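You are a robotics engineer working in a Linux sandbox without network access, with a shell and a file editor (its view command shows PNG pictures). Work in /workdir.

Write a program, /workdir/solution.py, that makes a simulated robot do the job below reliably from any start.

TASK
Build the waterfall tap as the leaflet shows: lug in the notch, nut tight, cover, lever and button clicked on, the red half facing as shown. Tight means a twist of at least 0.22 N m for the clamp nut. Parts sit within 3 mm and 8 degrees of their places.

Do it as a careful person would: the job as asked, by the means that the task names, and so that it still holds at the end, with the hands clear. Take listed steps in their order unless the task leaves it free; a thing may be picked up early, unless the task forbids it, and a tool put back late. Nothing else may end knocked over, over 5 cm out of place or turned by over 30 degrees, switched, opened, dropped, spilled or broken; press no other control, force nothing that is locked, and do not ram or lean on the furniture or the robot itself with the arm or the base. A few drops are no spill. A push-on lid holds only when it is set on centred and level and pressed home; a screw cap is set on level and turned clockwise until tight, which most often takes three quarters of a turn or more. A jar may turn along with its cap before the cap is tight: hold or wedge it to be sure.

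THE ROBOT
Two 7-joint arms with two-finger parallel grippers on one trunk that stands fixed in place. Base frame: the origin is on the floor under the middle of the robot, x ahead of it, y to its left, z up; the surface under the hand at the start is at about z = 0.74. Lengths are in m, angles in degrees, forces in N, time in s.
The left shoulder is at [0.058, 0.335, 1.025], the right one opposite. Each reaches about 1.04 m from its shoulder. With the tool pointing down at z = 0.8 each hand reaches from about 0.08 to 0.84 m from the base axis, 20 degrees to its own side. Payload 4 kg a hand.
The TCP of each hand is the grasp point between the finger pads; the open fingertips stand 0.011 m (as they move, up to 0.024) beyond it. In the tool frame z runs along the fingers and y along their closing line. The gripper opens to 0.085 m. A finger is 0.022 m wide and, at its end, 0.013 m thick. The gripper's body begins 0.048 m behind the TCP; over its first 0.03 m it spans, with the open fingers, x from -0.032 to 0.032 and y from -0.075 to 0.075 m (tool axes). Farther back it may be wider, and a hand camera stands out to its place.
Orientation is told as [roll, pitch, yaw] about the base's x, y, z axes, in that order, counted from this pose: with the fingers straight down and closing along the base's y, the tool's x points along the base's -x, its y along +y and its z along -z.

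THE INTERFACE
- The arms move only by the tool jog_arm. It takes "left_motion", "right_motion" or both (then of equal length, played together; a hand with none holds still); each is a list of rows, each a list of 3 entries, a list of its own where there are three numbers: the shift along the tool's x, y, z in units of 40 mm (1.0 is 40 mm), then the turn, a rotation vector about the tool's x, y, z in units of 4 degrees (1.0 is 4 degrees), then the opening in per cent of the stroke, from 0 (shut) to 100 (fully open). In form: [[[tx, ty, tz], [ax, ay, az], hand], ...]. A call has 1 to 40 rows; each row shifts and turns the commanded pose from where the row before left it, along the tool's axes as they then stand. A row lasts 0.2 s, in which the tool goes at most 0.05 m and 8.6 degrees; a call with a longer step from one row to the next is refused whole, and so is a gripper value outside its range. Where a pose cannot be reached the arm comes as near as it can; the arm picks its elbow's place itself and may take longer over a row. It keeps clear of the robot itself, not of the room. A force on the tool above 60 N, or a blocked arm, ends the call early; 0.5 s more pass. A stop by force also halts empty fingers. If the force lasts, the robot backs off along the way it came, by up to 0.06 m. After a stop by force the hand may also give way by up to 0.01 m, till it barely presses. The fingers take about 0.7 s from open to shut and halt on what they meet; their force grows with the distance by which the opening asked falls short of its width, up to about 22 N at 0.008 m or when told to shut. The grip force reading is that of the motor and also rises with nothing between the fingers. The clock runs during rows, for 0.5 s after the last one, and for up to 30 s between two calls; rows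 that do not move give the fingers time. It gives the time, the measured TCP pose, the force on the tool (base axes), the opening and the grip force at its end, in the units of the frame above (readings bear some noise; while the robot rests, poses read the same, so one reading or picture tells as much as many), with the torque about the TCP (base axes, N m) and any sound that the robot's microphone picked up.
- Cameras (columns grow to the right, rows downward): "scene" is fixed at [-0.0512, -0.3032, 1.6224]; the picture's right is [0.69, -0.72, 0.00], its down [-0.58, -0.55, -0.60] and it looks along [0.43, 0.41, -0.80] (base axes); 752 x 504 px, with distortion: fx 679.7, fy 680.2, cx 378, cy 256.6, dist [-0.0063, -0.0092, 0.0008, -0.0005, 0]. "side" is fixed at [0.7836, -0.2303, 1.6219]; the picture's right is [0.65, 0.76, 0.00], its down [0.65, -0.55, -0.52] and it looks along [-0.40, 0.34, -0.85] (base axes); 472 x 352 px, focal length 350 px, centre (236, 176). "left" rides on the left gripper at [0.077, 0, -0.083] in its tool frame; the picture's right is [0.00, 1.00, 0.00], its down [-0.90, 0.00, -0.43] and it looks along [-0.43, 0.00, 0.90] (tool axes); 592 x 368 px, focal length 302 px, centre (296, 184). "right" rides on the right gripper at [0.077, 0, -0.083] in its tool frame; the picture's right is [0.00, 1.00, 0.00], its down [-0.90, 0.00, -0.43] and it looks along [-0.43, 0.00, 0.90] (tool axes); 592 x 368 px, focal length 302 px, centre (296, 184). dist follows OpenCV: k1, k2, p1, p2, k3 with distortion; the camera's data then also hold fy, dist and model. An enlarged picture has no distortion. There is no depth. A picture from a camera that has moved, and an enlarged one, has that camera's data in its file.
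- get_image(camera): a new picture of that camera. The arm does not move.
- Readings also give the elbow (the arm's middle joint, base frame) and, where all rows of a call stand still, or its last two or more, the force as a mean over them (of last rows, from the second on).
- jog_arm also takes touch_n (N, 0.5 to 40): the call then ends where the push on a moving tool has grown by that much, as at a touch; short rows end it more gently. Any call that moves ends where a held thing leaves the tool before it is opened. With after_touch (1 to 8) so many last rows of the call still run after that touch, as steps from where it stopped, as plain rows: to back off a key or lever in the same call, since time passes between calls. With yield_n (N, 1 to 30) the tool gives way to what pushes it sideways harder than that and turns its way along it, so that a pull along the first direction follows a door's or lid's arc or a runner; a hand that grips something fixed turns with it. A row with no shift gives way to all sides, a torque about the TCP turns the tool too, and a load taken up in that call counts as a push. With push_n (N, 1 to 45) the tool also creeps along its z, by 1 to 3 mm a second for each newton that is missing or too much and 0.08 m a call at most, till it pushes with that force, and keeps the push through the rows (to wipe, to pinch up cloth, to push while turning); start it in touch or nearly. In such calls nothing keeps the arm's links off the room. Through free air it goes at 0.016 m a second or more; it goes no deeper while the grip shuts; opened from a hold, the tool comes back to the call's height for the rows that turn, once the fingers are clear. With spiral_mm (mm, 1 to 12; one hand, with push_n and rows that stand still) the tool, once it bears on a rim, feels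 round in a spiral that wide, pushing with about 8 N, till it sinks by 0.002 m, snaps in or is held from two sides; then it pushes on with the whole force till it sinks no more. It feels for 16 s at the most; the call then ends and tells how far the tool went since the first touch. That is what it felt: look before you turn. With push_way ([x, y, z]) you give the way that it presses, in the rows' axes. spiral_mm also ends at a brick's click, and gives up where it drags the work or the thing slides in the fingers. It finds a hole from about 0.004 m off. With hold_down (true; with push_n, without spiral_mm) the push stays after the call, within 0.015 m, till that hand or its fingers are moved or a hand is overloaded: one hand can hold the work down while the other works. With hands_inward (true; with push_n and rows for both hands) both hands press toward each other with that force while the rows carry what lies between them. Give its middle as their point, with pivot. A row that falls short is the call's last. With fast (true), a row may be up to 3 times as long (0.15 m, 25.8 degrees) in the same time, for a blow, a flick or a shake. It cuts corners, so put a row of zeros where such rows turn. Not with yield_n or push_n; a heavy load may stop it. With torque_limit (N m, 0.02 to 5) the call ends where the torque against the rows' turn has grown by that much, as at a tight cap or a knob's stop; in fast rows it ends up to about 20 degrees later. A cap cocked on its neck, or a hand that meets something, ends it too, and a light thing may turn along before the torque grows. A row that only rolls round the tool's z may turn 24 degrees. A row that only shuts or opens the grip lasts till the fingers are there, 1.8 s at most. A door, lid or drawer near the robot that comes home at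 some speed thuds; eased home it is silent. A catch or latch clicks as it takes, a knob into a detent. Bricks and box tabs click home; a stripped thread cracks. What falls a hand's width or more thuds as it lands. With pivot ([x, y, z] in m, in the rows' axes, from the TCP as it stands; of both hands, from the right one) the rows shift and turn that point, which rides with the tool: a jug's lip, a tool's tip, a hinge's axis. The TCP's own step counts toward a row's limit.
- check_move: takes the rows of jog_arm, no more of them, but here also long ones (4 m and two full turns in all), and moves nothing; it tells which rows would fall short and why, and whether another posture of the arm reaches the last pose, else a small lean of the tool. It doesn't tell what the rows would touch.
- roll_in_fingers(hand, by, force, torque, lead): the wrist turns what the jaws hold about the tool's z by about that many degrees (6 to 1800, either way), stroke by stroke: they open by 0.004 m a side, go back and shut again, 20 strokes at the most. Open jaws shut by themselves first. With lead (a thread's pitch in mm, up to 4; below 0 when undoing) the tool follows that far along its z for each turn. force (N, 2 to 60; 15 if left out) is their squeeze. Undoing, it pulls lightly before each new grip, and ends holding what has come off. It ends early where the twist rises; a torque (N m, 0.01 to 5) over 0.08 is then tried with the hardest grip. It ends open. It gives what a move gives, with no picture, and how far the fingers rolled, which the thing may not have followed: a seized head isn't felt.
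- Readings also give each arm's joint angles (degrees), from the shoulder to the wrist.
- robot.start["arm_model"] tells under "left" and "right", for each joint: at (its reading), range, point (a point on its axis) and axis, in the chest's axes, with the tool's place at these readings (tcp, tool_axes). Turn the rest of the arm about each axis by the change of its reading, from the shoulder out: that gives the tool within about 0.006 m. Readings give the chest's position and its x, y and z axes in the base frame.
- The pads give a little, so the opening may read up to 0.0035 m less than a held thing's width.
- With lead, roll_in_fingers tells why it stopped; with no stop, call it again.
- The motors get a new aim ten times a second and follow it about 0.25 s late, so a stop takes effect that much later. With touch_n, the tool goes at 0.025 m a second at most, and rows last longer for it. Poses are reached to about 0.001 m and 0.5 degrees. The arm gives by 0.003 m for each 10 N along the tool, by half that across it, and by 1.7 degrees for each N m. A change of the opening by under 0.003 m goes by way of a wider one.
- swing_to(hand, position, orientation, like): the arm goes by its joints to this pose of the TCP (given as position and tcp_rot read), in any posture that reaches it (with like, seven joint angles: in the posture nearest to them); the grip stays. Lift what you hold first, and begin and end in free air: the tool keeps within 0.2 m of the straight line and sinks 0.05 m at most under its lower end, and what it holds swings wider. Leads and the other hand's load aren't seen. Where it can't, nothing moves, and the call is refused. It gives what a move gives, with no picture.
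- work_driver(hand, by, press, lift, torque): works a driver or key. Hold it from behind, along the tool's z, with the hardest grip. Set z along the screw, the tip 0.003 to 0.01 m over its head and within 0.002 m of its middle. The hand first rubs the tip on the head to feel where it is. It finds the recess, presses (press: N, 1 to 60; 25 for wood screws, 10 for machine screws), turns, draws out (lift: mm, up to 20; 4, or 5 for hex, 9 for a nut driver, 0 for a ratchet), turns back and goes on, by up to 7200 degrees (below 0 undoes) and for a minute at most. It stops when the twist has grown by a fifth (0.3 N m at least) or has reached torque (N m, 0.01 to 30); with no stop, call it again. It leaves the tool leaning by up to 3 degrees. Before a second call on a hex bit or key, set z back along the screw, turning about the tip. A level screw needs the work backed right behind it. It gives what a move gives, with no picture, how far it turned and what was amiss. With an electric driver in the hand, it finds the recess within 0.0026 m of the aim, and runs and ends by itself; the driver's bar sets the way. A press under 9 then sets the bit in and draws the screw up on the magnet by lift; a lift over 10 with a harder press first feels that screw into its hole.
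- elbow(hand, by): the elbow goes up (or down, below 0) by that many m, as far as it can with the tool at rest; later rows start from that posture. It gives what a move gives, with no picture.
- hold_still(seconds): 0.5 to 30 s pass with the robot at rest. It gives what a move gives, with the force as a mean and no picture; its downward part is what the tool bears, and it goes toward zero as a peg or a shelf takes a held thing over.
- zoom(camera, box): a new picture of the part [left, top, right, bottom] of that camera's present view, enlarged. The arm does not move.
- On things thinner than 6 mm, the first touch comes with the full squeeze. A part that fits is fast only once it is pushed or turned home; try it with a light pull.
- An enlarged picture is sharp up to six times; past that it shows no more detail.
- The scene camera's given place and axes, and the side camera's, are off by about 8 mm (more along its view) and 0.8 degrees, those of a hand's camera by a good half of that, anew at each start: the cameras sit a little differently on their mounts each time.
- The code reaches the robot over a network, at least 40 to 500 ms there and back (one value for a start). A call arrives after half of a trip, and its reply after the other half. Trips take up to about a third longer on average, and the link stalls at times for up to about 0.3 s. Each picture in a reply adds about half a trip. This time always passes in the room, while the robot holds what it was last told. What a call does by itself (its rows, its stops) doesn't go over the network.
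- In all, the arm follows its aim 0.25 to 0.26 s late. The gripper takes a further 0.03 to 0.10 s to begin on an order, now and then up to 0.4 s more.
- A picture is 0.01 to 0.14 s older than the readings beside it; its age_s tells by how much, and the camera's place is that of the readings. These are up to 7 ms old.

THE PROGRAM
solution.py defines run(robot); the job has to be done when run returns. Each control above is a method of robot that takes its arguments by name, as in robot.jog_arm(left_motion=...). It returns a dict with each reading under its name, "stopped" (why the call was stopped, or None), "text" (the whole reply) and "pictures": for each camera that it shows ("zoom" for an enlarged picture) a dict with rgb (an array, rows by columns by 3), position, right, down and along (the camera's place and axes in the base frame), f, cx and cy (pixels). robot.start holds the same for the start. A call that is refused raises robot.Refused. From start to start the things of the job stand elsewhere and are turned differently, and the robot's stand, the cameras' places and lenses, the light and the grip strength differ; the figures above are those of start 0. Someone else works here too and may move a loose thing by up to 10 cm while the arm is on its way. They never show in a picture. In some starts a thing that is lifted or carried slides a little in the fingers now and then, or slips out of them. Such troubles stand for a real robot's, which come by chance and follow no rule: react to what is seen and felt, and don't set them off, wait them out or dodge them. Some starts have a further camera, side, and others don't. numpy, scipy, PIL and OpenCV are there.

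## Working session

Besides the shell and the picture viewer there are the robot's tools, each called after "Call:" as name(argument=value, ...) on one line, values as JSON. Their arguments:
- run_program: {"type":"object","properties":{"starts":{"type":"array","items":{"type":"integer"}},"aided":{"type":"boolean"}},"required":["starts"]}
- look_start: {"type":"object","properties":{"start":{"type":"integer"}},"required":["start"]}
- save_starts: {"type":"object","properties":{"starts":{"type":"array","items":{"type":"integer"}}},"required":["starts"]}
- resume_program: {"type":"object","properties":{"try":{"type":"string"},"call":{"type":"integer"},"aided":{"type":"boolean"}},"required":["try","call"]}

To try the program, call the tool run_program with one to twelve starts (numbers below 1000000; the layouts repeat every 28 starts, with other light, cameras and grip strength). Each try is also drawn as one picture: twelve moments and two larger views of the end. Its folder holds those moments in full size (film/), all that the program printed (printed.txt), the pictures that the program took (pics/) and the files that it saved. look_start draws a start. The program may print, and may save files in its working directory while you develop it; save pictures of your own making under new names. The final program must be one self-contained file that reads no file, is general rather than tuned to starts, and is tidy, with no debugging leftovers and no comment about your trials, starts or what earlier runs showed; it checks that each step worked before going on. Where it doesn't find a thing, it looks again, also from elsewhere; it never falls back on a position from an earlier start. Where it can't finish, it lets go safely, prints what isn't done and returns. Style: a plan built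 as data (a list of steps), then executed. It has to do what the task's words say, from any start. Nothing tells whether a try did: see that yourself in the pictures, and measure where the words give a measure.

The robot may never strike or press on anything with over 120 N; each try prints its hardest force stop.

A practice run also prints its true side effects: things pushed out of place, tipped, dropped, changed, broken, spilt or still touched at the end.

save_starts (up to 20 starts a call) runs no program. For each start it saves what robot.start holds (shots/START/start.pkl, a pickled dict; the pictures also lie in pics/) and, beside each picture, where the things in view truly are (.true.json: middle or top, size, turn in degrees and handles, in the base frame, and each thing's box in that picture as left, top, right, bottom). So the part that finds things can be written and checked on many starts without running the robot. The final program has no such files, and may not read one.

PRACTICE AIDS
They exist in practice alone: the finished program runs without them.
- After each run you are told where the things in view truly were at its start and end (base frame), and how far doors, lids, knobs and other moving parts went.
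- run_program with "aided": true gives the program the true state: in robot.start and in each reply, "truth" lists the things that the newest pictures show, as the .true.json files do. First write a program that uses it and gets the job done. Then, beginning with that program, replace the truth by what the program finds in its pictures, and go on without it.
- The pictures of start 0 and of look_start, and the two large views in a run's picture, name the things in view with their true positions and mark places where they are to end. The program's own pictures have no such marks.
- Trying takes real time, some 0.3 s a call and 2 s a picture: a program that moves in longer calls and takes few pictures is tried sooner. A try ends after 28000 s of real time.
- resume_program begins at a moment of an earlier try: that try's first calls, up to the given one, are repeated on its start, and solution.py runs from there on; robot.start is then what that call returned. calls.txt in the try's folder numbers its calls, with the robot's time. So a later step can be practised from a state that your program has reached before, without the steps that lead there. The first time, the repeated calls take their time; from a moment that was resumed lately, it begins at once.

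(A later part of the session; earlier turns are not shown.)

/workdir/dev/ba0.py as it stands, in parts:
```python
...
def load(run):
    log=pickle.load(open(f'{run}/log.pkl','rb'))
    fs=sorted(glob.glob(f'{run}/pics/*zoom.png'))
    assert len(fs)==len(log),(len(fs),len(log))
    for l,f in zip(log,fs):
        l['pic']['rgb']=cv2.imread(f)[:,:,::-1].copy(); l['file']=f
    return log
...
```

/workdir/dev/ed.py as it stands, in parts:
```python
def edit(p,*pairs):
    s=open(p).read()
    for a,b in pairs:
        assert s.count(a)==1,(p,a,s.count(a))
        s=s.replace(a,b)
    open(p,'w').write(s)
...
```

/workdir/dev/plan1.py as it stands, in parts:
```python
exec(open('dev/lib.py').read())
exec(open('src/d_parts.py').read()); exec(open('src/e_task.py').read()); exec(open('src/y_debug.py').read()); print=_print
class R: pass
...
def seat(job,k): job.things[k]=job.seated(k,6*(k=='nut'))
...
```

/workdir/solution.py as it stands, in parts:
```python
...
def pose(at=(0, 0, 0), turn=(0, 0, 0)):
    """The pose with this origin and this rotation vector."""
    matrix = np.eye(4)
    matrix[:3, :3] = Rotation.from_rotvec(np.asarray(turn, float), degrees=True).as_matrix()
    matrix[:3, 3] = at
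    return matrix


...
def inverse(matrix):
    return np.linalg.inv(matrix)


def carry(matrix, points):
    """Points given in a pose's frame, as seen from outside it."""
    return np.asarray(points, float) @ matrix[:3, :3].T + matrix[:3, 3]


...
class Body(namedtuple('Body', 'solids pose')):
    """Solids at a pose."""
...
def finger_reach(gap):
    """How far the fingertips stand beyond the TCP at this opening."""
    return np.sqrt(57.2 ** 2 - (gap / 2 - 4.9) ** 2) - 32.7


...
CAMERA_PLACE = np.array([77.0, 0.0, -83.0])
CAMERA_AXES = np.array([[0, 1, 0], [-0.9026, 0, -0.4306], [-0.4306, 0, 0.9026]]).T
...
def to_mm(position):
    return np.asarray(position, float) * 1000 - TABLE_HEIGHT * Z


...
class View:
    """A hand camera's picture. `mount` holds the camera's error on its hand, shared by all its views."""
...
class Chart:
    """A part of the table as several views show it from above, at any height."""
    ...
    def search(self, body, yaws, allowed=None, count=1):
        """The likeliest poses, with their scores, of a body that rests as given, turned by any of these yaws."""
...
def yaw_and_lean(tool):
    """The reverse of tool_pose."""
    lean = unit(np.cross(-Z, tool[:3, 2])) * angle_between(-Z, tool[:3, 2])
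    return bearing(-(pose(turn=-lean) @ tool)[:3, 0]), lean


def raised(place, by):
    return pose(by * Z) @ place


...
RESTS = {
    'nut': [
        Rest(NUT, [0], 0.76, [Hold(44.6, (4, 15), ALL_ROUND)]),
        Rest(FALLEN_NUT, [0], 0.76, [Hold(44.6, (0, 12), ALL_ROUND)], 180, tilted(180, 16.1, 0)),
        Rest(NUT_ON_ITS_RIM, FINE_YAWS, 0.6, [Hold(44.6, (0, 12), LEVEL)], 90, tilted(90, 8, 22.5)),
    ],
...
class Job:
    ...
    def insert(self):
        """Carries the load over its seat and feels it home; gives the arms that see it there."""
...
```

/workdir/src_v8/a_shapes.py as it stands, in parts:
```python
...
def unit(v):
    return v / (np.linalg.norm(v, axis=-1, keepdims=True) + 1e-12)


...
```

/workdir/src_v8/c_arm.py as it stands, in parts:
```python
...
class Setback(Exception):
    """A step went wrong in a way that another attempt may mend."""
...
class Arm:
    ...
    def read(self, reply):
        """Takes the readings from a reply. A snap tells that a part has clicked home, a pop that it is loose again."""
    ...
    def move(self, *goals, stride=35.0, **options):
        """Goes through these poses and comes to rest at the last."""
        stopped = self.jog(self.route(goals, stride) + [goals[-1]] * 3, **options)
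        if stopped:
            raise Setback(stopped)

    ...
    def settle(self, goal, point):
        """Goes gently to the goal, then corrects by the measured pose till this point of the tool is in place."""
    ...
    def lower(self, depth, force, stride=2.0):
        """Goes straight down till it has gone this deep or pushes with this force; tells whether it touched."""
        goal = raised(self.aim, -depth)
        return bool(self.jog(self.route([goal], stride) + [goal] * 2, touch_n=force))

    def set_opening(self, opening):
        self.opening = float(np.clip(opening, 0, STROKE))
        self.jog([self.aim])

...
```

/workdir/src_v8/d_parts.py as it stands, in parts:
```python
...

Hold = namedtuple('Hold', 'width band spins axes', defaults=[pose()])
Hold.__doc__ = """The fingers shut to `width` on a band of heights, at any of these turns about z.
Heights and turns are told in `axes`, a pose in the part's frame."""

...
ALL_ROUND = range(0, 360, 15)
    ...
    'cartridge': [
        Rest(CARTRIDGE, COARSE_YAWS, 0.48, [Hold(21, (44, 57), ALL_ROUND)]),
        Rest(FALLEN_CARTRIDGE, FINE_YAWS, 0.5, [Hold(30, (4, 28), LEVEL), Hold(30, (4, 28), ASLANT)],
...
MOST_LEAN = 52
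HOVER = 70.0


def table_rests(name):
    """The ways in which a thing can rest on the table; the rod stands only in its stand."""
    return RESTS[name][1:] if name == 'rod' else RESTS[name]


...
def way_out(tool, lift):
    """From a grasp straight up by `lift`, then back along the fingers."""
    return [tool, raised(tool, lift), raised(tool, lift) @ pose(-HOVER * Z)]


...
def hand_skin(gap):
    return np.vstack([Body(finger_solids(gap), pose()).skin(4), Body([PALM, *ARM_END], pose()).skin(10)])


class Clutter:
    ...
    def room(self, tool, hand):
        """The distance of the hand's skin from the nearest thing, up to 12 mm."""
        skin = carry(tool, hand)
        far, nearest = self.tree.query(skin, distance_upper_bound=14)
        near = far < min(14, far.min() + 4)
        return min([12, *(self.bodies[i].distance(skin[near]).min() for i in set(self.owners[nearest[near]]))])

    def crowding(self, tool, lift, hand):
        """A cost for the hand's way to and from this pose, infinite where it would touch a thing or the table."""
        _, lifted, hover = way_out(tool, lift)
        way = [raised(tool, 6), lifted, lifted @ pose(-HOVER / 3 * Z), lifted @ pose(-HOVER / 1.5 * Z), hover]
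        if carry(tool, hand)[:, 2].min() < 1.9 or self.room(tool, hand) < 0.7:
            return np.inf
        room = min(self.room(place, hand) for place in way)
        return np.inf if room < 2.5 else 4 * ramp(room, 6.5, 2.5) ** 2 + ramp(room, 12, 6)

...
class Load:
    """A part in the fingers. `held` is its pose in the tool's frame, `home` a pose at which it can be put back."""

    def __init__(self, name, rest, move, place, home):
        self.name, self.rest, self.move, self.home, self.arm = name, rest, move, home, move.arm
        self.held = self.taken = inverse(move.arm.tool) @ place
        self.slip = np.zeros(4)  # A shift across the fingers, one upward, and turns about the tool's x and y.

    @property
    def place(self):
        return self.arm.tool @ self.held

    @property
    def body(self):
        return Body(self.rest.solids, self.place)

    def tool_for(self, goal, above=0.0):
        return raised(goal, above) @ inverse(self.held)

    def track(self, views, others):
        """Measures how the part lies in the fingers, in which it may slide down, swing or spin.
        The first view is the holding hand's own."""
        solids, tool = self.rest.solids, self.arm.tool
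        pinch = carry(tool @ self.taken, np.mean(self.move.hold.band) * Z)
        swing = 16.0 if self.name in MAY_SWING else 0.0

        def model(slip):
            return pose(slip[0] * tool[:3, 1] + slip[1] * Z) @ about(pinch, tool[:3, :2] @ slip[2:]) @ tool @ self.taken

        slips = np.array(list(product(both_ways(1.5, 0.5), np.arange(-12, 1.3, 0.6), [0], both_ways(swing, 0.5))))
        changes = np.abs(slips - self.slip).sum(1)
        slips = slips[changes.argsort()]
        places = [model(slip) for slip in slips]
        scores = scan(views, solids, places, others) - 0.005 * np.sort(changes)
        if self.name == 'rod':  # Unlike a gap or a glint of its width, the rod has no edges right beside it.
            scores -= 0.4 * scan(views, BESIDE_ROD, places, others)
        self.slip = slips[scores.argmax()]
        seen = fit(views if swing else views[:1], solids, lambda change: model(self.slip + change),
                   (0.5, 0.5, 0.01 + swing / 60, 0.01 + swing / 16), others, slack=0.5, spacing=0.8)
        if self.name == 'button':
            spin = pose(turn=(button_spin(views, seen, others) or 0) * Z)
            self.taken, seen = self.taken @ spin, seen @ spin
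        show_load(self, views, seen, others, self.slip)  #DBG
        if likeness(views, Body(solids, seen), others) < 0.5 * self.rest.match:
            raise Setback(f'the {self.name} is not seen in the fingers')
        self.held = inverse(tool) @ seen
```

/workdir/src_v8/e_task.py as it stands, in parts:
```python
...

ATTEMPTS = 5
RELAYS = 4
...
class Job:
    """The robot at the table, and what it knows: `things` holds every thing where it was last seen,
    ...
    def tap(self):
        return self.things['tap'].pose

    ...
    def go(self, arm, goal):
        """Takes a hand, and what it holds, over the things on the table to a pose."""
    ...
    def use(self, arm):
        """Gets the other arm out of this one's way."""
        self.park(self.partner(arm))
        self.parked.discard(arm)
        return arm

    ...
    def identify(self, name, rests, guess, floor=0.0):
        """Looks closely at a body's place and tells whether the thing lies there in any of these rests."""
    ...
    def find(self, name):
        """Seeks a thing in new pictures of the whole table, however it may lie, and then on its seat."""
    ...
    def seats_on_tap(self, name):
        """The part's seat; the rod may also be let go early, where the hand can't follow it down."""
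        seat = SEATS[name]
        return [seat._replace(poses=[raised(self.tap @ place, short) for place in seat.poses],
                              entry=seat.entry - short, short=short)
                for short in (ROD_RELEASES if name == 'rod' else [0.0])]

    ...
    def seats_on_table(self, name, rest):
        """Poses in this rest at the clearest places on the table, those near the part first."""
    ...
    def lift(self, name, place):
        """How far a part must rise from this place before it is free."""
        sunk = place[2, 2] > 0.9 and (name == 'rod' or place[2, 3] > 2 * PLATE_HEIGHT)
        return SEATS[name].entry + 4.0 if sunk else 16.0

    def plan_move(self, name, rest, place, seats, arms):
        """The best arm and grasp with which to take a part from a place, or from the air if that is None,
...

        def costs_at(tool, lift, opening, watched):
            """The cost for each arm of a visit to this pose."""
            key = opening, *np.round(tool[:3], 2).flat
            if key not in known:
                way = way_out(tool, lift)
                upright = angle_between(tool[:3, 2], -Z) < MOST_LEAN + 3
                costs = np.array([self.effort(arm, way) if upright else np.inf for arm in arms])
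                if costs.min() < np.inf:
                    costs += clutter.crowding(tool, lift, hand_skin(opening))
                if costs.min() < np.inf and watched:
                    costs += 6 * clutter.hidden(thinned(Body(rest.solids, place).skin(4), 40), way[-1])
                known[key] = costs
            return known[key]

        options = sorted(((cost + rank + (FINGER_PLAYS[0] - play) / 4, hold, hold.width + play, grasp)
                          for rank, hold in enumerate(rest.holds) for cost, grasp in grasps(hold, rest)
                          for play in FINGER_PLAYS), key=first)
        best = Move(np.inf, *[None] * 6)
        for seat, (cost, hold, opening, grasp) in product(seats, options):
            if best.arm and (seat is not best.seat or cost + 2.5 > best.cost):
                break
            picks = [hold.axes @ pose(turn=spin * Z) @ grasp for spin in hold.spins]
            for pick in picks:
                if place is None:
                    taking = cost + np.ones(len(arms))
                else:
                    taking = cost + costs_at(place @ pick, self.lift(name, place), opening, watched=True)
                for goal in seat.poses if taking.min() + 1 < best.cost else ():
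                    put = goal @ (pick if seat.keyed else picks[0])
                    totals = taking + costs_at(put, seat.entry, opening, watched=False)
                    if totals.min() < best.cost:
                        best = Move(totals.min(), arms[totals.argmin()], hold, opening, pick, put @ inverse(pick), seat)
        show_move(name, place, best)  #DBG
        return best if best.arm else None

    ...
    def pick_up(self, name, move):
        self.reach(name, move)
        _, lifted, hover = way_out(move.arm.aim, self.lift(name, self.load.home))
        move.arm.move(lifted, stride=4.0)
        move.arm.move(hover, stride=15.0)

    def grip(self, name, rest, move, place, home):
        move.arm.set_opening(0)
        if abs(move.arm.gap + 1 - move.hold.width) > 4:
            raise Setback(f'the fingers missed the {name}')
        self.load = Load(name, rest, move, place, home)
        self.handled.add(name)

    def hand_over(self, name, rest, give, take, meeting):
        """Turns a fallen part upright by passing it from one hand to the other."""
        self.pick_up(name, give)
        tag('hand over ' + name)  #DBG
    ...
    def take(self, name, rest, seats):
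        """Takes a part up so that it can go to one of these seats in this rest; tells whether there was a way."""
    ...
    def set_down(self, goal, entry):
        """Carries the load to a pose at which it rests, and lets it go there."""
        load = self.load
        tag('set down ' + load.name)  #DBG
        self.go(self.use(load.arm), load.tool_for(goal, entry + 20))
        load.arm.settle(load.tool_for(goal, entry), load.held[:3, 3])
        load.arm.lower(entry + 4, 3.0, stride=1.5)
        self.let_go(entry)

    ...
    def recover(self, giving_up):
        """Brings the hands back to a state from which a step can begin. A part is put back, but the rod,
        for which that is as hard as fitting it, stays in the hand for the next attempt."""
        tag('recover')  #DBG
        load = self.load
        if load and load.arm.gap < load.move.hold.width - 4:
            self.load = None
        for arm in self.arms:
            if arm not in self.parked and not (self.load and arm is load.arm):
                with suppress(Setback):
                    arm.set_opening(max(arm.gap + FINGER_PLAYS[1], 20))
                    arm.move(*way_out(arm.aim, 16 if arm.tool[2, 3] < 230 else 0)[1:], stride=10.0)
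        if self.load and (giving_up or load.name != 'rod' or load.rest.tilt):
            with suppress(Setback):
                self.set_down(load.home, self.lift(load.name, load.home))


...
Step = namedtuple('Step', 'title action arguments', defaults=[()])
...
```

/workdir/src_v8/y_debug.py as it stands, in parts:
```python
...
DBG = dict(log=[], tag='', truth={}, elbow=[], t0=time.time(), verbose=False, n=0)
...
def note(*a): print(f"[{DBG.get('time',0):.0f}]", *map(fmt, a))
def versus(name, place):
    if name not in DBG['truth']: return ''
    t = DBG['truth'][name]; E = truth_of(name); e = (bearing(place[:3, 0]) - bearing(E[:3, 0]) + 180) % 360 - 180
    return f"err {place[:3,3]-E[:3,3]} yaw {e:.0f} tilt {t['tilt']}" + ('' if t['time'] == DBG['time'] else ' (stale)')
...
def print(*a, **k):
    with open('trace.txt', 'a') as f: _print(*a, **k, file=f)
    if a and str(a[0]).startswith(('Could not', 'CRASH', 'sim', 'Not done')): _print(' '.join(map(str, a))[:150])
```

```bash
cd /workdir/runs/040_start172 && ls pics | grep png | tr '\n' ' ' | cut -c1-6000; echo; cat pics/$(ls pics | grep json | tail -1); cat ../../dev/mont.py; awk '{print $1,$2,$4}' calls.txt | grep -v jog_arm | tr '\n' ';' | cut -c1-7000
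```

```text
000_left.png 000_right.png 000_scene.png 000_side.png 004_right.png 012_left.png 015_right.png 017_left.png 020_right.png 022_left.png 038_zoom.png 042_zoom.png 046_zoom.png 054_zoom.png 056_zoom.png 060_zoom.png 066_zoom.png 069_zoom.png 073_zoom.png 076_zoom.png 083_zoom.png 087_zoom.png 092_zoom.png 099_zoom.png 103_zoom.png 110_zoom.png 114_zoom.png 121_zoom.png 125_zoom.png 127_zoom.png 130_zoom.png 132_zoom.png 136_zoom.png 142_zoom.png 145_zoom.png 147_zoom.png 150_zoom.png 165_zoom.png 166_zoom.png 172_zoom.png 173_zoom.png 176_zoom.png 177_zoom.png 184_zoom.png 201_zoom.png 202_zoom.png 210_zoom.png 212_zoom.png 215_zoom.png 216_zoom.png 220_zoom.png 221_zoom.png 223_zoom.png 224_zoom.png 233_zoom.png 234_zoom.png 237_zoom.png 238_zoom.png 242_zoom.png 243_zoom.png 245_zoom.png 246_zoom.png 254_zoom.png 255_zoom.png 259_zoom.png 260_zoom.png 263_zoom.png 264_zoom.png 273_right.png 279_left.png 286_right.png 288_left.png 295_zoom.png 297_zoom.png 300_zoom.png 302_zoom.png 306_zoom.png 348_zoom.png 350_zoom.png 353_zoom.png 369_right.png 375_left.png 377_right.png 379_left.png 384_zoom.png 386_zoom.png 389_zoom.png 391_zoom.png 398_zoom.png 448_zoom.png 450_zoom.png 453_zoom.png 469_right.png 472_left.png 474_right.png 476_left.png 480_zoom.png 482_zoom.png 485_zoom.png 487_zoom.png 494_zoom.png 542_zoom.png 547_zoom.png 551_zoom.png 565_zoom.png 566_zoom.png 574_zoom.png 575_zoom.png 578_zoom.png 579_zoom.png 585_zoom.png 599_zoom.png 600_zoom.png 603_zoom.png 604_zoom.png 607_zoom.png 608_zoom.png 624_zoom.png 627_zoom.png 641_zoom.png 642_zoom.png 652_zoom.png 653_zoom.png 659_zoom.png 676_zoom.png 677_zoom.png 685_zoom.png 686_zoom.png 690_zoom.png 691_zoom.png 697_zoom.png 712_zoom.png 713_zoom.png 721_zoom.png 722_zoom.png 727_zoom.png 728_zoom.png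 736_zoom.png 742_zoom.png 745_zoom.png 761_left.png 764_right.png 766_right.png 768_left.png 774_zoom.png 777_zoom.png 781_zoom.png 784_zoom.png 787_zoom.png 800_left.png 803_right.png 805_right.png 807_left.png 816_zoom.png 819_zoom.png 822_zoom.png 826_zoom.png 829_zoom.png 842_left.png 845_right.png 847_right.png 849_left.png 855_zoom.png 858_zoom.png 861_zoom.png 865_zoom.png 868_zoom.png 881_left.png 884_right.png 886_right.png 888_left.png 897_zoom.png 900_zoom.png 903_zoom.png 906_zoom.png 911_zoom.png 950_zoom.png 951_zoom.png 958_zoom.png 959_zoom.png 964_zoom.png 965_zoom.png 969_zoom.png 970_zoom.png 

{"position": [0.5982, -0.29, 1.1877], "right": [-0.8138, -0.5007, -0.2951], "down": [-0.573, 0.6062, 0.5515], "along": [-0.0973, 0.6179, -0.7803], "f": 1579.6, "cx": -52.4, "cy": 84.5, "age_s": 0.028}import sys,glob
from PIL import Image, ImageDraw
def mont(fs,out,cols=3,scale=1.0,label=True):
    ims=[Image.open(f).convert('RGB') for f in fs]
    w=int(max(i.size[0] for i in ims)*scale);h=int(max(i.size[1] for i in ims)*scale)
    rows=(len(ims)+cols-1)//cols
    M=Image.new('RGB',(w*cols,h*rows))
    for j,(i,f) in enumerate(zip(ims,fs)):
        if scale!=1: i=i.resize((int(i.size[0]*scale),int(i.size[1]*scale)),Image.LANCZOS)
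        if label: ImageDraw.Draw(i).text((3,3),'/'.join(f.split('/')[-3:]).replace('/pics','').replace('.png',''),fill=(255,0,0))
        M.paste(i,((j%cols)*w,(j//cols)*h))
    M.save(out)
if __name__=='__main__':
    out=sys.argv[1]; cols=int(sys.argv[2]); sc=float(sys.argv[3]); mont(sys.argv[4:],out,cols,sc)
3 7.6 get_image;7 23.6 swing_to;9 25.3 get_image;11 29.2 get_image;13 31.8 get_image;15 34.9 get_image;17 37.9 get_image;21 45.3 swing_to;26 58.3 swing_to;29 61.6 zoom;32 66.8 zoom;35 71.6 zoom;38 79.4 swing_to;41 82.7 zoom;43 87.0 zoom;46 90.8 zoom;50 101.2 zoom;53 106.5 zoom;56 111.1 zoom;58 114.8 zoom;61 123.0 swing_to;64 126.2 zoom;67 130.2 zoom;71 159.2 zoom;74 168.2 swing_to;77 171.6 zoom;80 183.2 zoom;83 191.5 swing_to;86 194.9 zoom;89 205.3 zoom;92 214.8 swing_to;95 218.1 zoom;98 228.3 zoom;100 233.3 zoom;102 242.0 zoom;104 246.9 zoom;107 257.5 zoom;110 266.0 swing_to;113 269.3 zoom;115 274.7 zoom;117 279.6 zoom;120 287.3 zoom;133 318.4 zoom;134 319.0 zoom;139 328.5 zoom;140 329.0 zoom;143 334.3 zoom;144 334.8 zoom;150 352.3 zoom;165 388.1 zoom;166 388.5 zoom;174 405.6 zoom;175 406.0 zoom;178 416.6 zoom;179 417.1 zoom;182 438.0 zoom;183 438.4 zoom;185 444.2 zoom;186 444.8 zoom;194 461.1 zoom;195 461.5 zoom;198 482.3 zoom;199 482.8 zoom;202 503.5 zoom;203 504.0 zoom;205 509.6 zoom;206 510.1 zoom;214 526.0 zoom;215 526.5 zoom;218 547.3 zoom;219 547.7 zoom;222 568.5 zoom;223 569.0 zoom;231 586.4 get_image;235 595.8 swing_to;237 597.5 get_image;240 604.5 swing_to;243 607.8 get_image;245 610.9 get_image;249 627.6 swing_to;252 632.3 zoom;254 637.3 zoom;256 650.1 zoom;258 655.0 zoom;261 692.4 zoom;301 771.1 zoom;303 776.0 zoom;306 792.4 zoom;321 822.9 get_image;325 831.7 swing_to;327 833.4 get_image;329 836.5 get_image;331 839.5 get_image;335 855.0 zoom;337 859.9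 zoom;340 875.2 zoom;342 880.0 zoom;345 908.0 swing_to;348 911.6 zoom;362 941.8 elbow;380 977.4 swing_to;396 1014.1 zoom;398 1019.0 zoom;401 1035.4 zoom;416 1066.8 get_image;419 1073.2 get_image;421 1076.2 get_image;423 1079.3 get_image;427 1092.0 zoom;429 1096.9 zoom;432 1109.8 zoom;434 1114.8 zoom;437 1139.5 swing_to;440 1143.1 zoom;484 1234.8 swing_to;487 1240.0 zoom;490 1248.7 swing_to;492 1250.3 zoom;495 1264.2 zoom;509 1298.6 zoom;510 1299.1 zoom;518 1316.5 zoom;519 1317.0 zoom;522 1323.6 zoom;523 1324.0 zoom;528 1342.7 zoom;542 1376.9 zoom;543 1377.4 zoom;546 1383.3 zoom;547 1383.8 zoom;550 1389.6 zoom;551 1390.1 zoom;562 1478.0 roll_in_fingers;563 1533.0 roll_in_fingers;565 1535.8 zoom;568 1546.8 zoom;582 1578.0 zoom;583 1578.5 zoom;593 1598.2 zoom;594 1598.7 zoom;599 1620.3 zoom;614 1655.5 swing_to;616 1657.2 zoom;617 1657.7 zoom;625 1674.5 zoom;626 1675.0 zoom;630 1685.7 zoom;631 1686.1 zoom;636 1707.5 zoom;651 1742.0 zoom;652 1742.5 zoom;660 1756.0 zoom;661 1756.5 zoom;666 1767.2 zoom;667 1767.7 zoom;670 1777.2 swing_to;675 1785.9 zoom;678 1794.9 swing_to;680 1796.7 zoom;683 1816.0 zoom;699 1850.6 get_image;702 1856.6 get_image;704 1859.7 get_image;706 1862.8 get_image;712 1874.0 zoom;715 1880.8 zoom;718 1892.1 zoom;721 1899.2 zoom;724 1915.4 zoom;737 1944.0 get_image;740 1949.0 get_image;742 1952.9 get_image;744 1956.0 get_image;748 1964.2 swing_to;753 1972.2 zoom;756 1978.9 zoom;759 1991.7 zoom;762 1998.8 zoom;765 2018.0 zoom;778 2047.1 get_image;781 2052.2 get_image;783 2056.1 get_image;785 2059.2 get_image;791 2072.3 zoom;794 2079.2 zoom;797 2094.0 zoom;800 2101.1 zoom;803 2119.2 zoom;816 2148.4 get_image;819 2153.5 get_image;821 2157.3 get_image;823 2160.4 get_image;827 2168.8 swing_to;832 2176.7 zoom;835 2183.4 zoom;838 2197.3 zoom;841 2204.4 zoom;845 2240.1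 zoom;858 2267.5 elbow;873 2296.1 elbow;877 2305.4 swing_to;884 2320.8 zoom;885 2321.3 zoom;892 2334.3 zoom;893 2334.8 zoom;898 2349.0 zoom;899 2349.5 zoom;902 2357.8 zoom;903 2358.3 zoom;906 2367.2 swing_to;
```

```bash
cd /workdir && P=runs/040_start172/pics && python3 dev/mont.py v/m1.png 4 0.55 $(for n in 736 742 745 774 777 781 784 787 816 819 822 826 829 855 858 861 865 868 897 900 903 906 911 950; do echo $P/${n}_zoom.png; done) && python3 dev/mont.py v/m2.png 4 0.55 $(for n in 184 201 202 210 212 215 216 220 221 223 224 233 234 237 238 242 243 245 246 254 255 259 263 264; do echo $P/${n}_zoom.png; done)
```

```text
(no output)
```

View /workdir/v/m1.png

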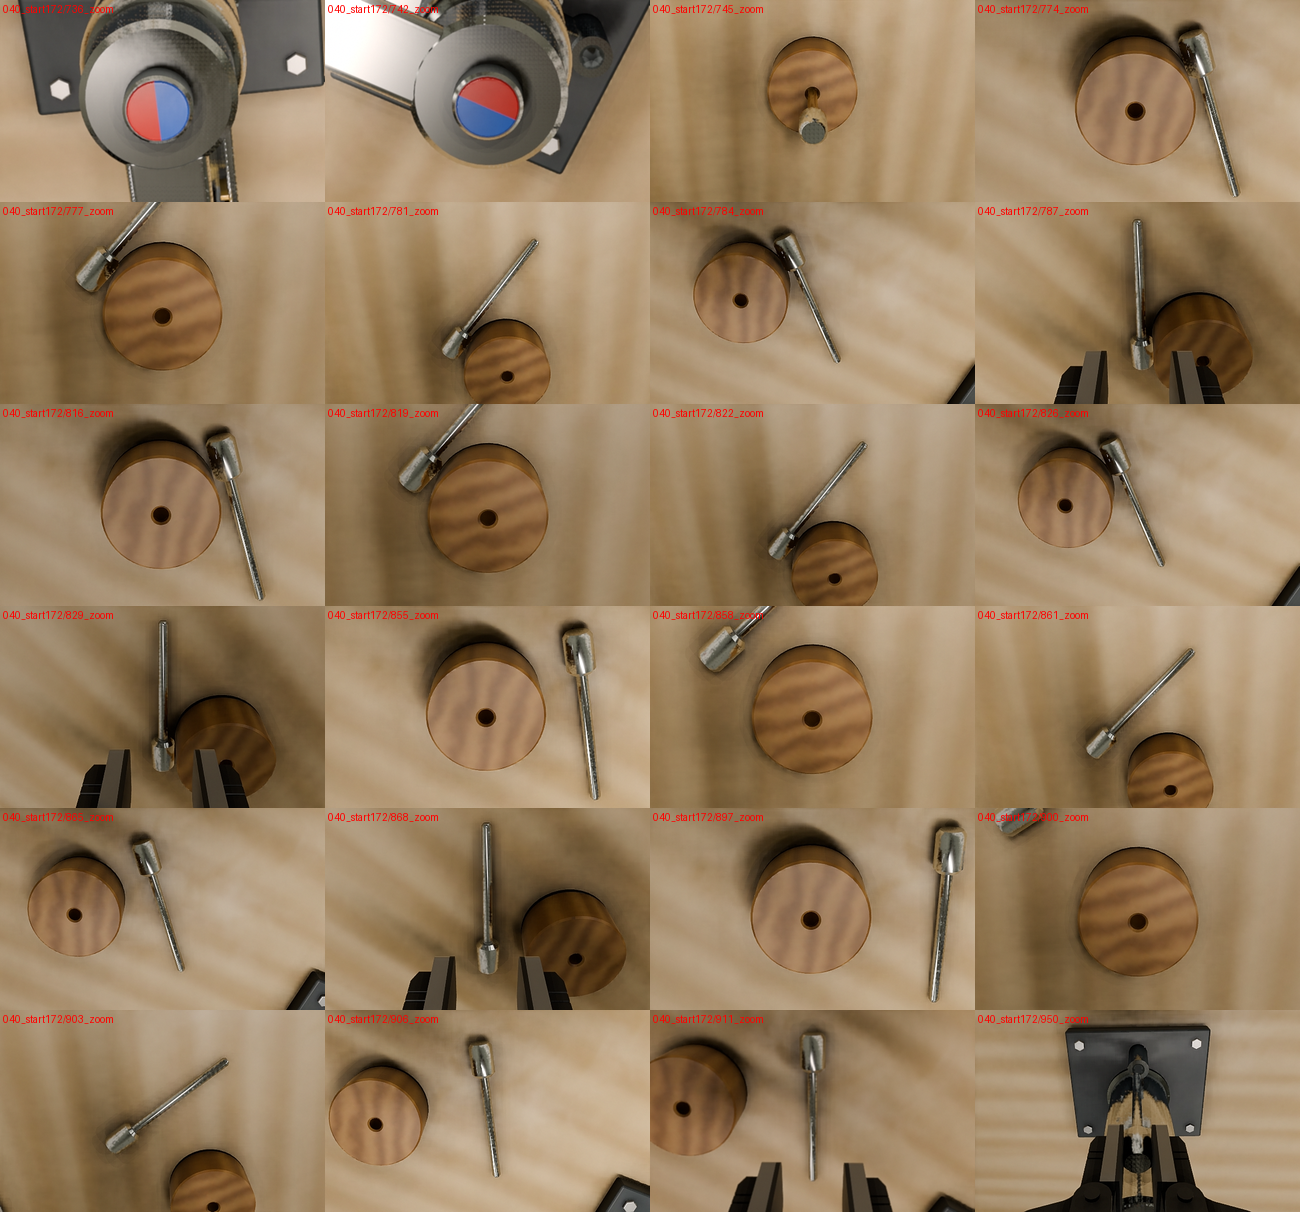

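View /workdir/v/m2.png

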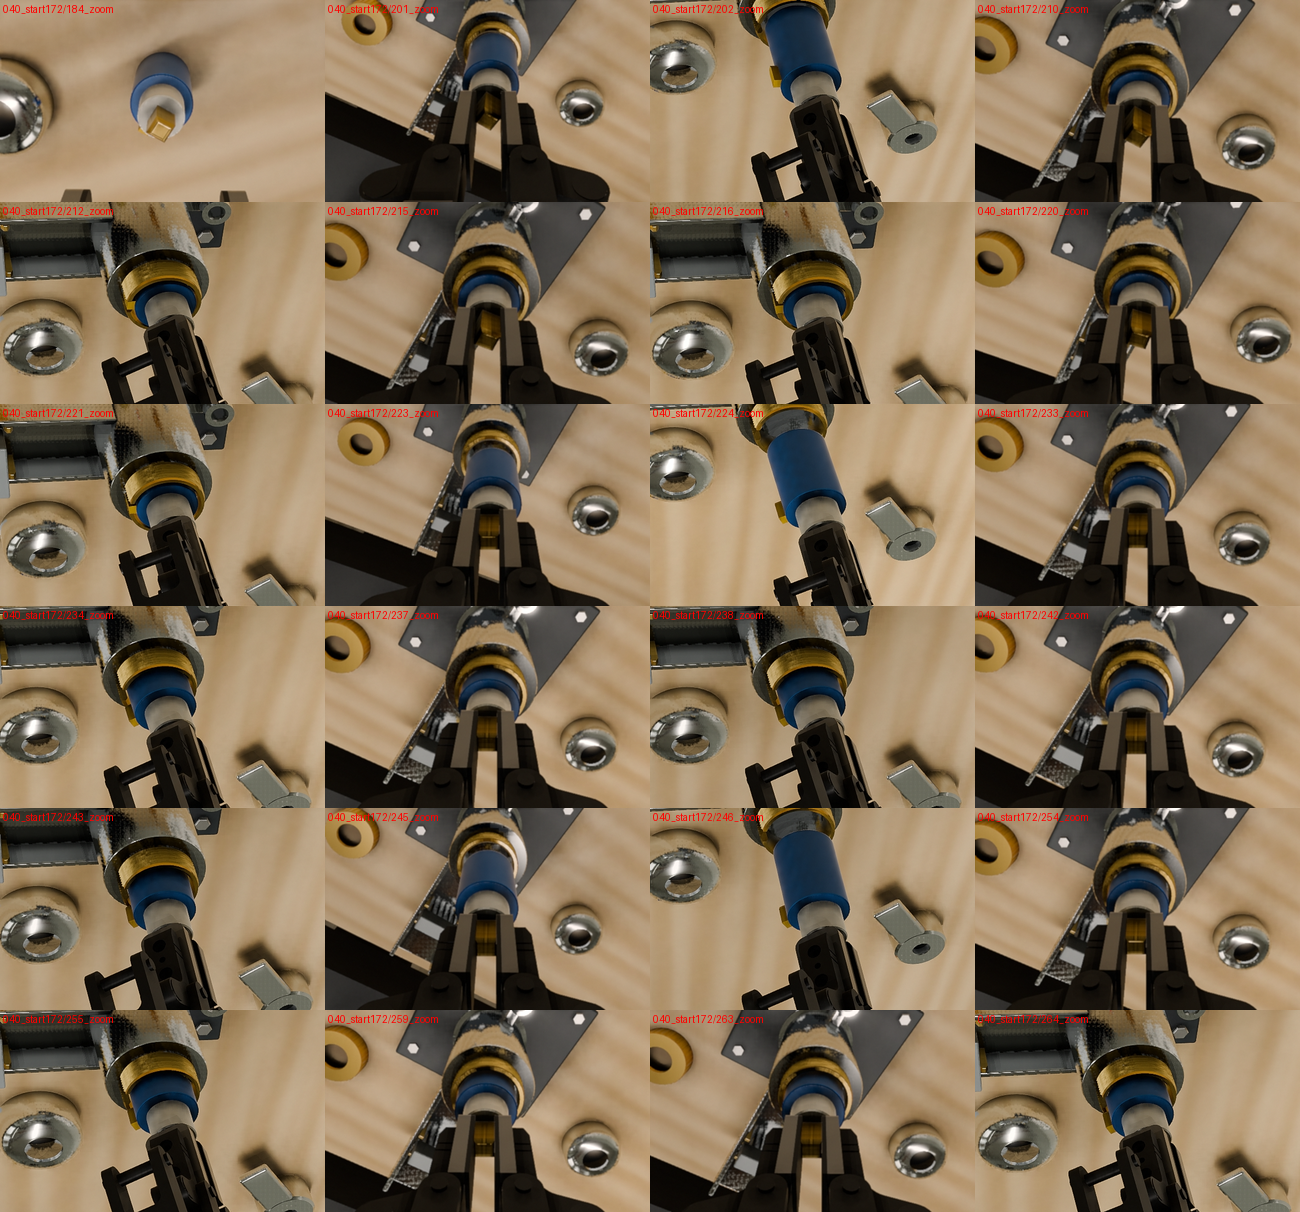

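```bash
cd /workdir && export OMP_NUM_THREADS=1 OPENBLAS_NUM_THREADS=1 && cat dev/h_drop2.py; cat dev/slides.py | head -30; cat > /tmp/g1.py <<'EOF'
import sys,json,numpy as np
sys.path.insert(0,'/workdir')
from solution import *
from PIL import Image
np.set_printoptions(precision=1,suppress=True)
P='/workdir/runs/040_start172/pics/'
def view(n):
    j=json.load(open(P+f'{n}_zoom.json')); j['rgb']=np.array(Image.open(P+f'{n}_zoom.png').convert('RGB'))
    cam=pose(to_mm(j['position'])); cam[:3,:3]=np.array([j[k] for k in('right','down','along')]).T
    C=pose(CAMERA_PLACE); C[:3,:3]=CAMERA_AXES
    tool=cam@inverse(C)
    return View(j,tool,22,np.zeros(6)),tool
rest=RESTS['rod'][1]
for n in (787,829,868,911):
    v,tool=view(n)
    mid=carry(tool,(0,0,110))
    ch=Chart([v],mid,60,80,0.8)
    (s,pl),=ch.search(Body(rest.solids,rest.pose),rest.yaws)
    at=raised(tool@pose(70*Z),-16)
    pick=inverse(pl)@at
    print(n,s,'rod',pl[:3,3],pl[:3,2],'tool',at[:3,3],yaw_and_lean(at),'tip in rod',carry(pick,[(-11,0,finger_reach(6)),(11,0,finger_reach(6))]).round(1).tolist(),'tip z',carry(at,[(-11,0,finger_reach(6)),(11,0,finger_reach(6))])[:,2])
EOF
python3 /tmp/g1.py
```

```text
def true_centre(name):
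    return to_mm(DBG['truth'][name]['centre'])
def drop(job, name):
    rng = np.random.default_rng(int(job.tap[0, 3] * 1000 + job.robot.start['left_position'][0] * 1e6) + len(job.handled))
    if name not in job.things: job.find(name)
    if job.rests[name].tilt: return
    rest = RESTS[name][0]
    seats = job.seats_on_table(name, rest)
    if not job.take(name, rest, seats): return print('Could not plan', name)
    load = job.load; arm = load.arm
    for _ in range(50):
        lean = rng.uniform(25, 45) * heading(rng.uniform(0, 360))
        tool = load.tool_for(load.move.goal, rng.uniform(90, 130)); tool = about(tool[:3, 3], lean) @ tool
        if arm.strain(tool) < 3 and Clutter(job.others(name)).room(tool, hand_skin(60)) >= 12 and carry(tool, -WRIST_BACK * Z)[1] < arm.leftmost - 100: break
    else: tool = load.tool_for(load.move.goal, 130)
    job.go(arm, tool); arm.set_opening(85); job.load = None
    job.recover(False)
def mend(job, name):
    note('MEND', name)
    if name == 'rod': return job.fit_part(name)
    if name not in job.things: job.find(name)
    note('FOUND', name, job.rests[name].tilt, 'true', DBG['truth'][name]['tilt'])
    for _ in range(2):
        if job.rests[name].tilt: job.relay(name)
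    note('MENDED', name, job.rests[name].tilt, 'true', DBG['truth'][name]['tilt'])
_perform = perform
def perform(job, step):
    ok = _perform(job, step)
    return ok or step.title.startswith(('drop', 'mend'))
PLAN = PLAN[:4] + [Step(t + n, f, [n]) for n in ('lever', 'cover', 'nut', 'comb', 'button', 'rod') for t, f in (('drop ', drop), ('mend ', mend))] + [PLAN[-1]]
import re,sys,glob,numpy as np
for r in sorted(glob.glob(f'runs/{sys.argv[1]}_start*'),key=lambda r:int(r.split('start')[1])):
    try: L=open(r+'/trace.txt').read().split('\n')
    except: continue
    out=[];seq=[];name=None
    def flush():
        if len(seq)>1:
            d=seq[1]-seq[0]; out.append(f"{name[:3]}({d[0]:.1f},{d[1]:.1f},{d[2]:.1f})")
    for l in L:
        if '] plan ' in l: flush(); seq=[]; name=l.split()[2]
        m=re.search(r'load \w+ .*true \[(.*?)\]',l)
        if m: seq.append(np.array(m[1].split(),float))
    flush(); print(r[9:],' '.join(out))
787 0.30941755 rod [430.8 122.7   3. ] [0.7 0.7 0.1] tool [449.  140.   31.7] (np.float64(44.48422012314143), array([ 2. , -2.2,  0. ])) tip in rod [[-2.9, -2.8, 37.5], [-2.9, -1.5, 15.6]] tip z [7.8 6.7]
829 0.33258924 rod [428.6 124.2   3. ] [0.7 0.7 0.1] tool [449.6 139.7  28.2] (np.float64(45.801977495029845), array([ 2. , -2.1,  0. ])) tip in rod [[0.6, -3.8, 38.1], [0.6, -4.1, 16.1]] tip z [4.4 3.2]
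868 0.36286047 rod [433.  120.1   3. ] [0.8 0.6 0.1] tool [456.5 135.   30. ] (np.float64(38.682101917768875), array([ 1.9, -2.5,  0. ])) tip in rod [[-1.1, -3.3, 40.0], [-1.0, -3.2, 18.1]] tip z [6.2 5. ]
911 0.2780393 rod [436.2 113.1   3. ] [0.9 0.5 0.1] tool [481.6 133.7  27.9] (np.float64(-150.25733271557522), array([ 1.6, -2.7,  0. ])) tip in rod [[2.3, -4.7, 39.9], [2.2, -4.8, 61.9]] tip z [2.8 4. ]
```

```bash
cd /workdir && export OMP_NUM_THREADS=1 OPENBLAS_NUM_THREADS=1 && python3 - <<'EOF'
exec(open('dev/ed.py').read())
edit('src/d_parts.py',
("""Hold = namedtuple('Hold', 'width band spins axes', defaults=[pose()])
Hold.__doc__ = \"\"\"The fingers shut to `width` on a band of heights, at any of these turns about z.
Heights and turns are told in `axes`, a pose in the part's frame.\"\"\"""",
"""Hold = namedtuple('Hold', 'width band spins axes catch', defaults=[pose(), np.inf])
Hold.__doc__ = \"\"\"The fingers shut to `width` on a band of heights, at any of these turns about z.
Heights and turns are told in `axes`, a pose in the part's frame.
A part that slides off the band may still hang in the fingers by a piece of the width `catch`.\"\"\""""),
("[Hold(21, (44, 57), ALL_ROUND)]","[Hold(21, (44, 57), ALL_ROUND, catch=9)]"),
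("HOVER = 70.0\n","HOVER = 70.0\nTABLE_CLEARANCE = 0.8\nPAD_GIVE, GAP_TOLERANCE = 1.0, 4.0\nLONG_SLIDE = 20.0\n"),
("""    def crowding(self, tool, lift, hand):
        \"\"\"A cost for the hand's way to and from this pose, infinite where it would touch a thing or the table.\"\"\"
        _, lifted, hover = way_out(tool, lift)
        way = [raised(tool, 6), lifted, lifted @ pose(-HOVER / 3 * Z), lifted @ pose(-HOVER / 1.5 * Z), hover]
        if carry(tool, hand)[:, 2].min() < 1.9 or self.room(tool, hand) < 0.7:
            return np.inf
""","""    def crowding(self, tool, lift, opening, width):
        \"\"\"A cost for the open hand's way to and from this pose, at which it shuts to this width;
        infinite where it would touch a thing or the table.\"\"\"
        hand, (_, lifted, hover) = hand_skin(opening), way_out(tool, lift)
        way = [raised(tool, 6), lifted, lifted @ pose(-HOVER / 3 * Z), lifted @ pose(-HOVER / 1.5 * Z), hover]
        if carry(tool, np.vstack([hand, hand_skin(width)]))[:, 2].min() < TABLE_CLEARANCE or self.room(tool, hand) < 0.7:
            return np.inf
"""),
("""    def tool_for(self, goal, above=0.0):""",
"""    @property
    def firm(self):
        \"\"\"Whether the fingers are on the band that they were meant to hold.\"\"\"
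        return abs(self.arm.gap + PAD_GIVE - self.move.hold.width) < GAP_TOLERANCE

    @property
    def lost(self):
        return self.arm.gap + PAD_GIVE < min(self.move.hold.width, self.move.hold.catch) - GAP_TOLERANCE

    def check(self):
        if not self.firm:
            raise Setback(f'the {self.name} has slipped')

    def tool_for(self, goal, above=0.0):"""),
("""        solids, tool = self.rest.solids, self.arm.tool
        pinch""","""        self.check()
        solids, tool = self.rest.solids, self.arm.tool
        pinch"""),
)
edit('src/e_task.py',
("ATTEMPTS = 5","ATTEMPTS = 8"),
("""        def costs_at(tool, lift, opening, watched):
            \"\"\"The cost for each arm of a visit to this pose.\"\"\"
            key = opening, *np.round(tool[:3], 2).flat""",
"""        def costs_at(tool, lift, gaps, watched):
            \"\"\"The cost for each arm of a visit to this pose, with the fingers going between these gaps.\"\"\"
            key = *gaps, *np.round(tool[:3], 2).flat"""),
("clutter.crowding(tool, lift, hand_skin(opening))","clutter.crowding(tool, lift, *gaps)"),
("""            picks = [hold.axes @ pose(turn=spin * Z) @ grasp for spin in hold.spins]
""","""            picks, gaps = [hold.axes @ pose(turn=spin * Z) @ grasp for spin in hold.spins], (opening, hold.width)
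"""),
("self.lift(name, place), opening, watched=True)","self.lift(name, place), gaps, watched=True)"),
("costs_at(put, seat.entry, opening, watched=False)","costs_at(put, seat.entry, gaps, watched=False)"),
("""        move.arm.move(hover, stride=15.0)

""","""        move.arm.move(hover, stride=15.0)
        self.load.check()

"""),
("""        if abs(move.arm.gap + 1 - move.hold.width) > 4:
            raise Setback(f'the fingers missed the {name}')
        self.load = Load(name, rest, move, place, home)
""","""        load = Load(name, rest, move, place, home)
        if not load.firm:
            print('GAP', move.arm.gap, move.hold.width, move.hold.band)  #DBG
            raise Setback(f'the fingers missed the {name}')
        self.load = load
"""),
("""        self.go(self.use(load.arm), load.tool_for(goal, entry + 20))
        load.arm.settle(load.tool_for(goal, entry), load.held[:3, 3])
        load.arm.lower(entry + 4, 3.0, stride=1.5)
""","""        above = entry if load.firm else entry + LONG_SLIDE
        self.go(self.use(load.arm), load.tool_for(goal, above + 20))
        load.arm.settle(load.tool_for(goal, above), load.held[:3, 3])
        load.arm.lower(above + 4, 3.0, stride=1.5)
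"""),
("""        if load and load.arm.gap < load.move.hold.width - 4:
            self.load = None
""","""        if load:
            with suppress(Setback):
                load.arm.set_opening(0)
            if load.lost:
                self.load = None
"""),
)
EOF
awk 'length>120 && !/#DBG/ {print FILENAME": "FNR}' src/[a-e]*.py; grep -n "crowding\|Hold(" dev/*.py | head; cat dev/h_tip.py; cat dev/plan1.py
```

```text
src/d_parts.py: 186
dev/d16.py:8:  for hold in (Hold(14,(77,90),0),Hold(14,(81,90),0)):
dev/t16.py:10:        c=cl.crowding(t,16,hand)
dev/trk.py:19:    load=Load(name,RESTS[name][0],Move(0,arm,Hold(0,s['band'],[0]),0,0,0,SEATS[name]),place,None); out=[]
dev/why.py:28:                    if clutter.crowding(tool,16,h)==np.inf:


def tip_over(job, name, index):
    if name not in job.things: return
    rest = RESTS[name][index]
    move = job.plan_move(name, job.seat_on_table(name, rest))
    if not move: return print('Could not plan tip', name, index)
    job.pick_up(name, move); job.set_down(move.goal, move.seat.entry)
    tag(f'tipped {name} {index}')
    note('TIPPED', name, index, move.goal)
    found = job.identify(name, RESTS[name][name == 'rod':], Body(rest.solids, move.goal))
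    note('   truth', DBG['truth'].get(name))
    if not found or job.rests[name] is not rest:
        job.things[name], job.rests[name] = Body(rest.solids, move.goal), rest
def shots(job): job.survey_round_tap()
PLAN = PLAN[:4] + [Step('tip ' + n, tip_over, [n, 1]) for n in ('comb', 'cartridge', 'nut', 'cover', 'button', 'rod')] + [Step('shots', shots)] \
    + [Step('tip ' + n, tip_over, [n, 2]) for n in ('comb', 'nut', 'cover', 'button')] + [Step('shots', shots)]
exec(open('dev/lib.py').read())
exec(open('src/d_parts.py').read()); exec(open('src/e_task.py').read()); exec(open('src/y_debug.py').read()); print=_print
class R: pass
TAPS=pickle.load(open('dev/taps.pkl','rb'))
def shot_truth(n):
    T={}
    for f in glob.glob(f'shots/{n}/**/*.true.json',recursive=True):
        d=json.load(open(f))
        for t in (d if isinstance(d,list) else d.get('things',[])): T[SHORT[t['name']]]=t
    return T
def mkjob(n):
    rb=R(); rb.start=pickle.load(open(f'shots/{n}/start.pkl','rb'))
    job=Job(rb); T,t=TAPS[n]; tr=shot_truth(n); job.things['tap']=Body(TAP,T); DBG['job']=job; job.arms[0].leftmost=T[1,3]+ROOM_TO_THE_LEFT
    if any(k not in tr for k in RESTS):
        r=sorted(glob.glob(f'runs/0[12]*_start{n}/log.pkl'))[-1]
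        for l in pickle.load(open(r,'rb'))['log']:
            for x in l['truth'] or []: tr.setdefault(SHORT[x['name']],x)
    job.things['leaflet']=Body(LEAFLET,pose(to_mm(t['centre'])*[1,1,0],(t['yaw']+90)*Z)@pose(-96.5*X)@pose(turn=LEAFLET_LEAN*Y))
    for k in RESTS: job.things[k]=Body(RESTS[k][0].solids,true_place(tr[k])); job.rests[k]=RESTS[k][0]
    return job
globals()['show_move']=lambda *a:None
def seat(job,k): job.things[k]=job.seated(k,6*(k=='nut'))
def one(n):
    job=mkjob(n); o=f'{n} {job.tap[:2,3].round()}'; t0=time.time()
    for k in SEATS:
        m=job.plan_move(k,job.rests[k],job.things[k].pose,job.seats_on_tap(k),job.arms)
        if m: t=job.things[k].pose@m.pick; o+=f" | {k[:3]} {m.arm.side[0]} {m.cost:.1f}{' tight' if m.opening-m.hold.width<10 else ''} p{angle_between(t[:3,2],-Z):.0f}"+(f' high{m.seat.short}' if m.seat.short else '')
        else: o+=f' | {k} NONE'
        seat(job,k)
    return o+f' {time.time()-t0:.0f}s'
if __name__=='__main__':
    from multiprocessing import Pool
    for o in Pool(2).map(one,[int(n) for n in sys.argv[1].split(',')] if len(sys.argv)>1 else range(28),1): print(o)
```

```bash
cd /workdir && export OMP_NUM_THREADS=1 OPENBLAS_NUM_THREADS=1 && python3 - <<'EOF'
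exec(open('dev/ed.py').read())
edit('src/d_parts.py',
("""        if carry(tool, np.vstack([hand, hand_skin(width)]))[:, 2].min() < TABLE_CLEARANCE or self.room(tool, hand) < 0.7:
""","""        lowest = carry(tool, np.vstack([hand, hand_skin(width)]))[:, 2].min()
        if lowest < TABLE_CLEARANCE or self.room(tool, hand) < 0.7:
"""))
EOF
cat > dev/h_slid.py <<'EOF'


_grip = Job.grip
def grip(job, name, rest, move, place, home):
    if name == 'cartridge' and not DBG.get('slid'):
        DBG['slid'] = True
        by = 15 + int(job.tap[0, 3]) % 3 * 3
        move.arm.move(raised(move.arm.aim, by), stride=4.0); move.arm.set_opening(0)
        job.load = Load(name, rest, move, raised(place, by), home); job.handled.add(name)
        return note('STEM', by, move.arm.gap)
    _grip(job, name, rest, move, place, home)
    note('GRIP', name, move.arm.gap, move.hold.width, move.hold.band, 'lowest', carry(move.arm.tool, hand_skin(move.hold.width))[:, 2].min(), move.arm.force)
Job.grip = grip
def drop_rod(job):
    if 'rod' not in job.things: job.find('rod')
    if job.rests['rod'].tilt: return
    job.take('rod', RESTS['rod'][0], job.seats_on_tap('rod'))
    arm = job.load.arm; away = unit((job.load.home[:3, 3] - job.tap[:3, 3]) * [1, 1, 0])
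    arm.move(pose(away * 22) @ job.load.tool_for(job.load.home, 34), stride=8.0)
    arm.set_opening(60); job.load = None; job.recover(False)
def shift_rod(job, index):
    if 'rod' not in job.things: job.find('rod')
    rest = job.rests['rod']
    if not rest.tilt: return note('STILL UP')
    only = rest._replace(holds=[rest.holds[index]])
    move = job.plan_move('rod', only, job.things['rod'].pose, job.seats_on_table('rod', rest), job.arms)
    if not move: return note('NO PLAN', index)
    job.pick_up('rod', move); note('LIFTED', index, move.arm.gap, versus('rod', job.load.place))
    job.set_down(move.goal, move.seat.entry)
    if not job.identify('rod', table_rests('rod'), Body(rest.solids, move.goal)): job.find('rod')
_perform = perform
def perform(job, step):
    return _perform(job, step) or True
PLAN = PLAN[:4] + [PLAN[5], Step('drop rod', drop_rod)] + [Step(f'shift rod {i}', shift_rod, [i]) for i in (2, 1, 2)] + PLAN[-2:]
EOF
sed -i 's/^_perform = perform/ATTEMPTS = 3\n_perform = perform/' dev/h_slid.py; sh dev/b.sh dev/h_slid.py && (time timeout 500 python3 dev/plan1.py 4,7) 2>&1 | tail
```

```text
1976 solution.py
4 [405. -31.] | com l 2.4 p0 | car r 3.4 p0 | nut l 2.6 p0 | cov r 3.0 p0 | lev r 2.3 p0 | but l 3.8 p0 | rod l 4.6 p0 45s
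7 [455.  20.] | com r 2.8 p0 | car l 2.4 p0 | nut l 3.2 p0 | cov l 3.4 p0 | lev l 2.4 p0 | but r 7.6 p12 | rod l 4.6 p0 58s

real	0m59.342s
user	1m41.317s
sys	0m1.509s
```

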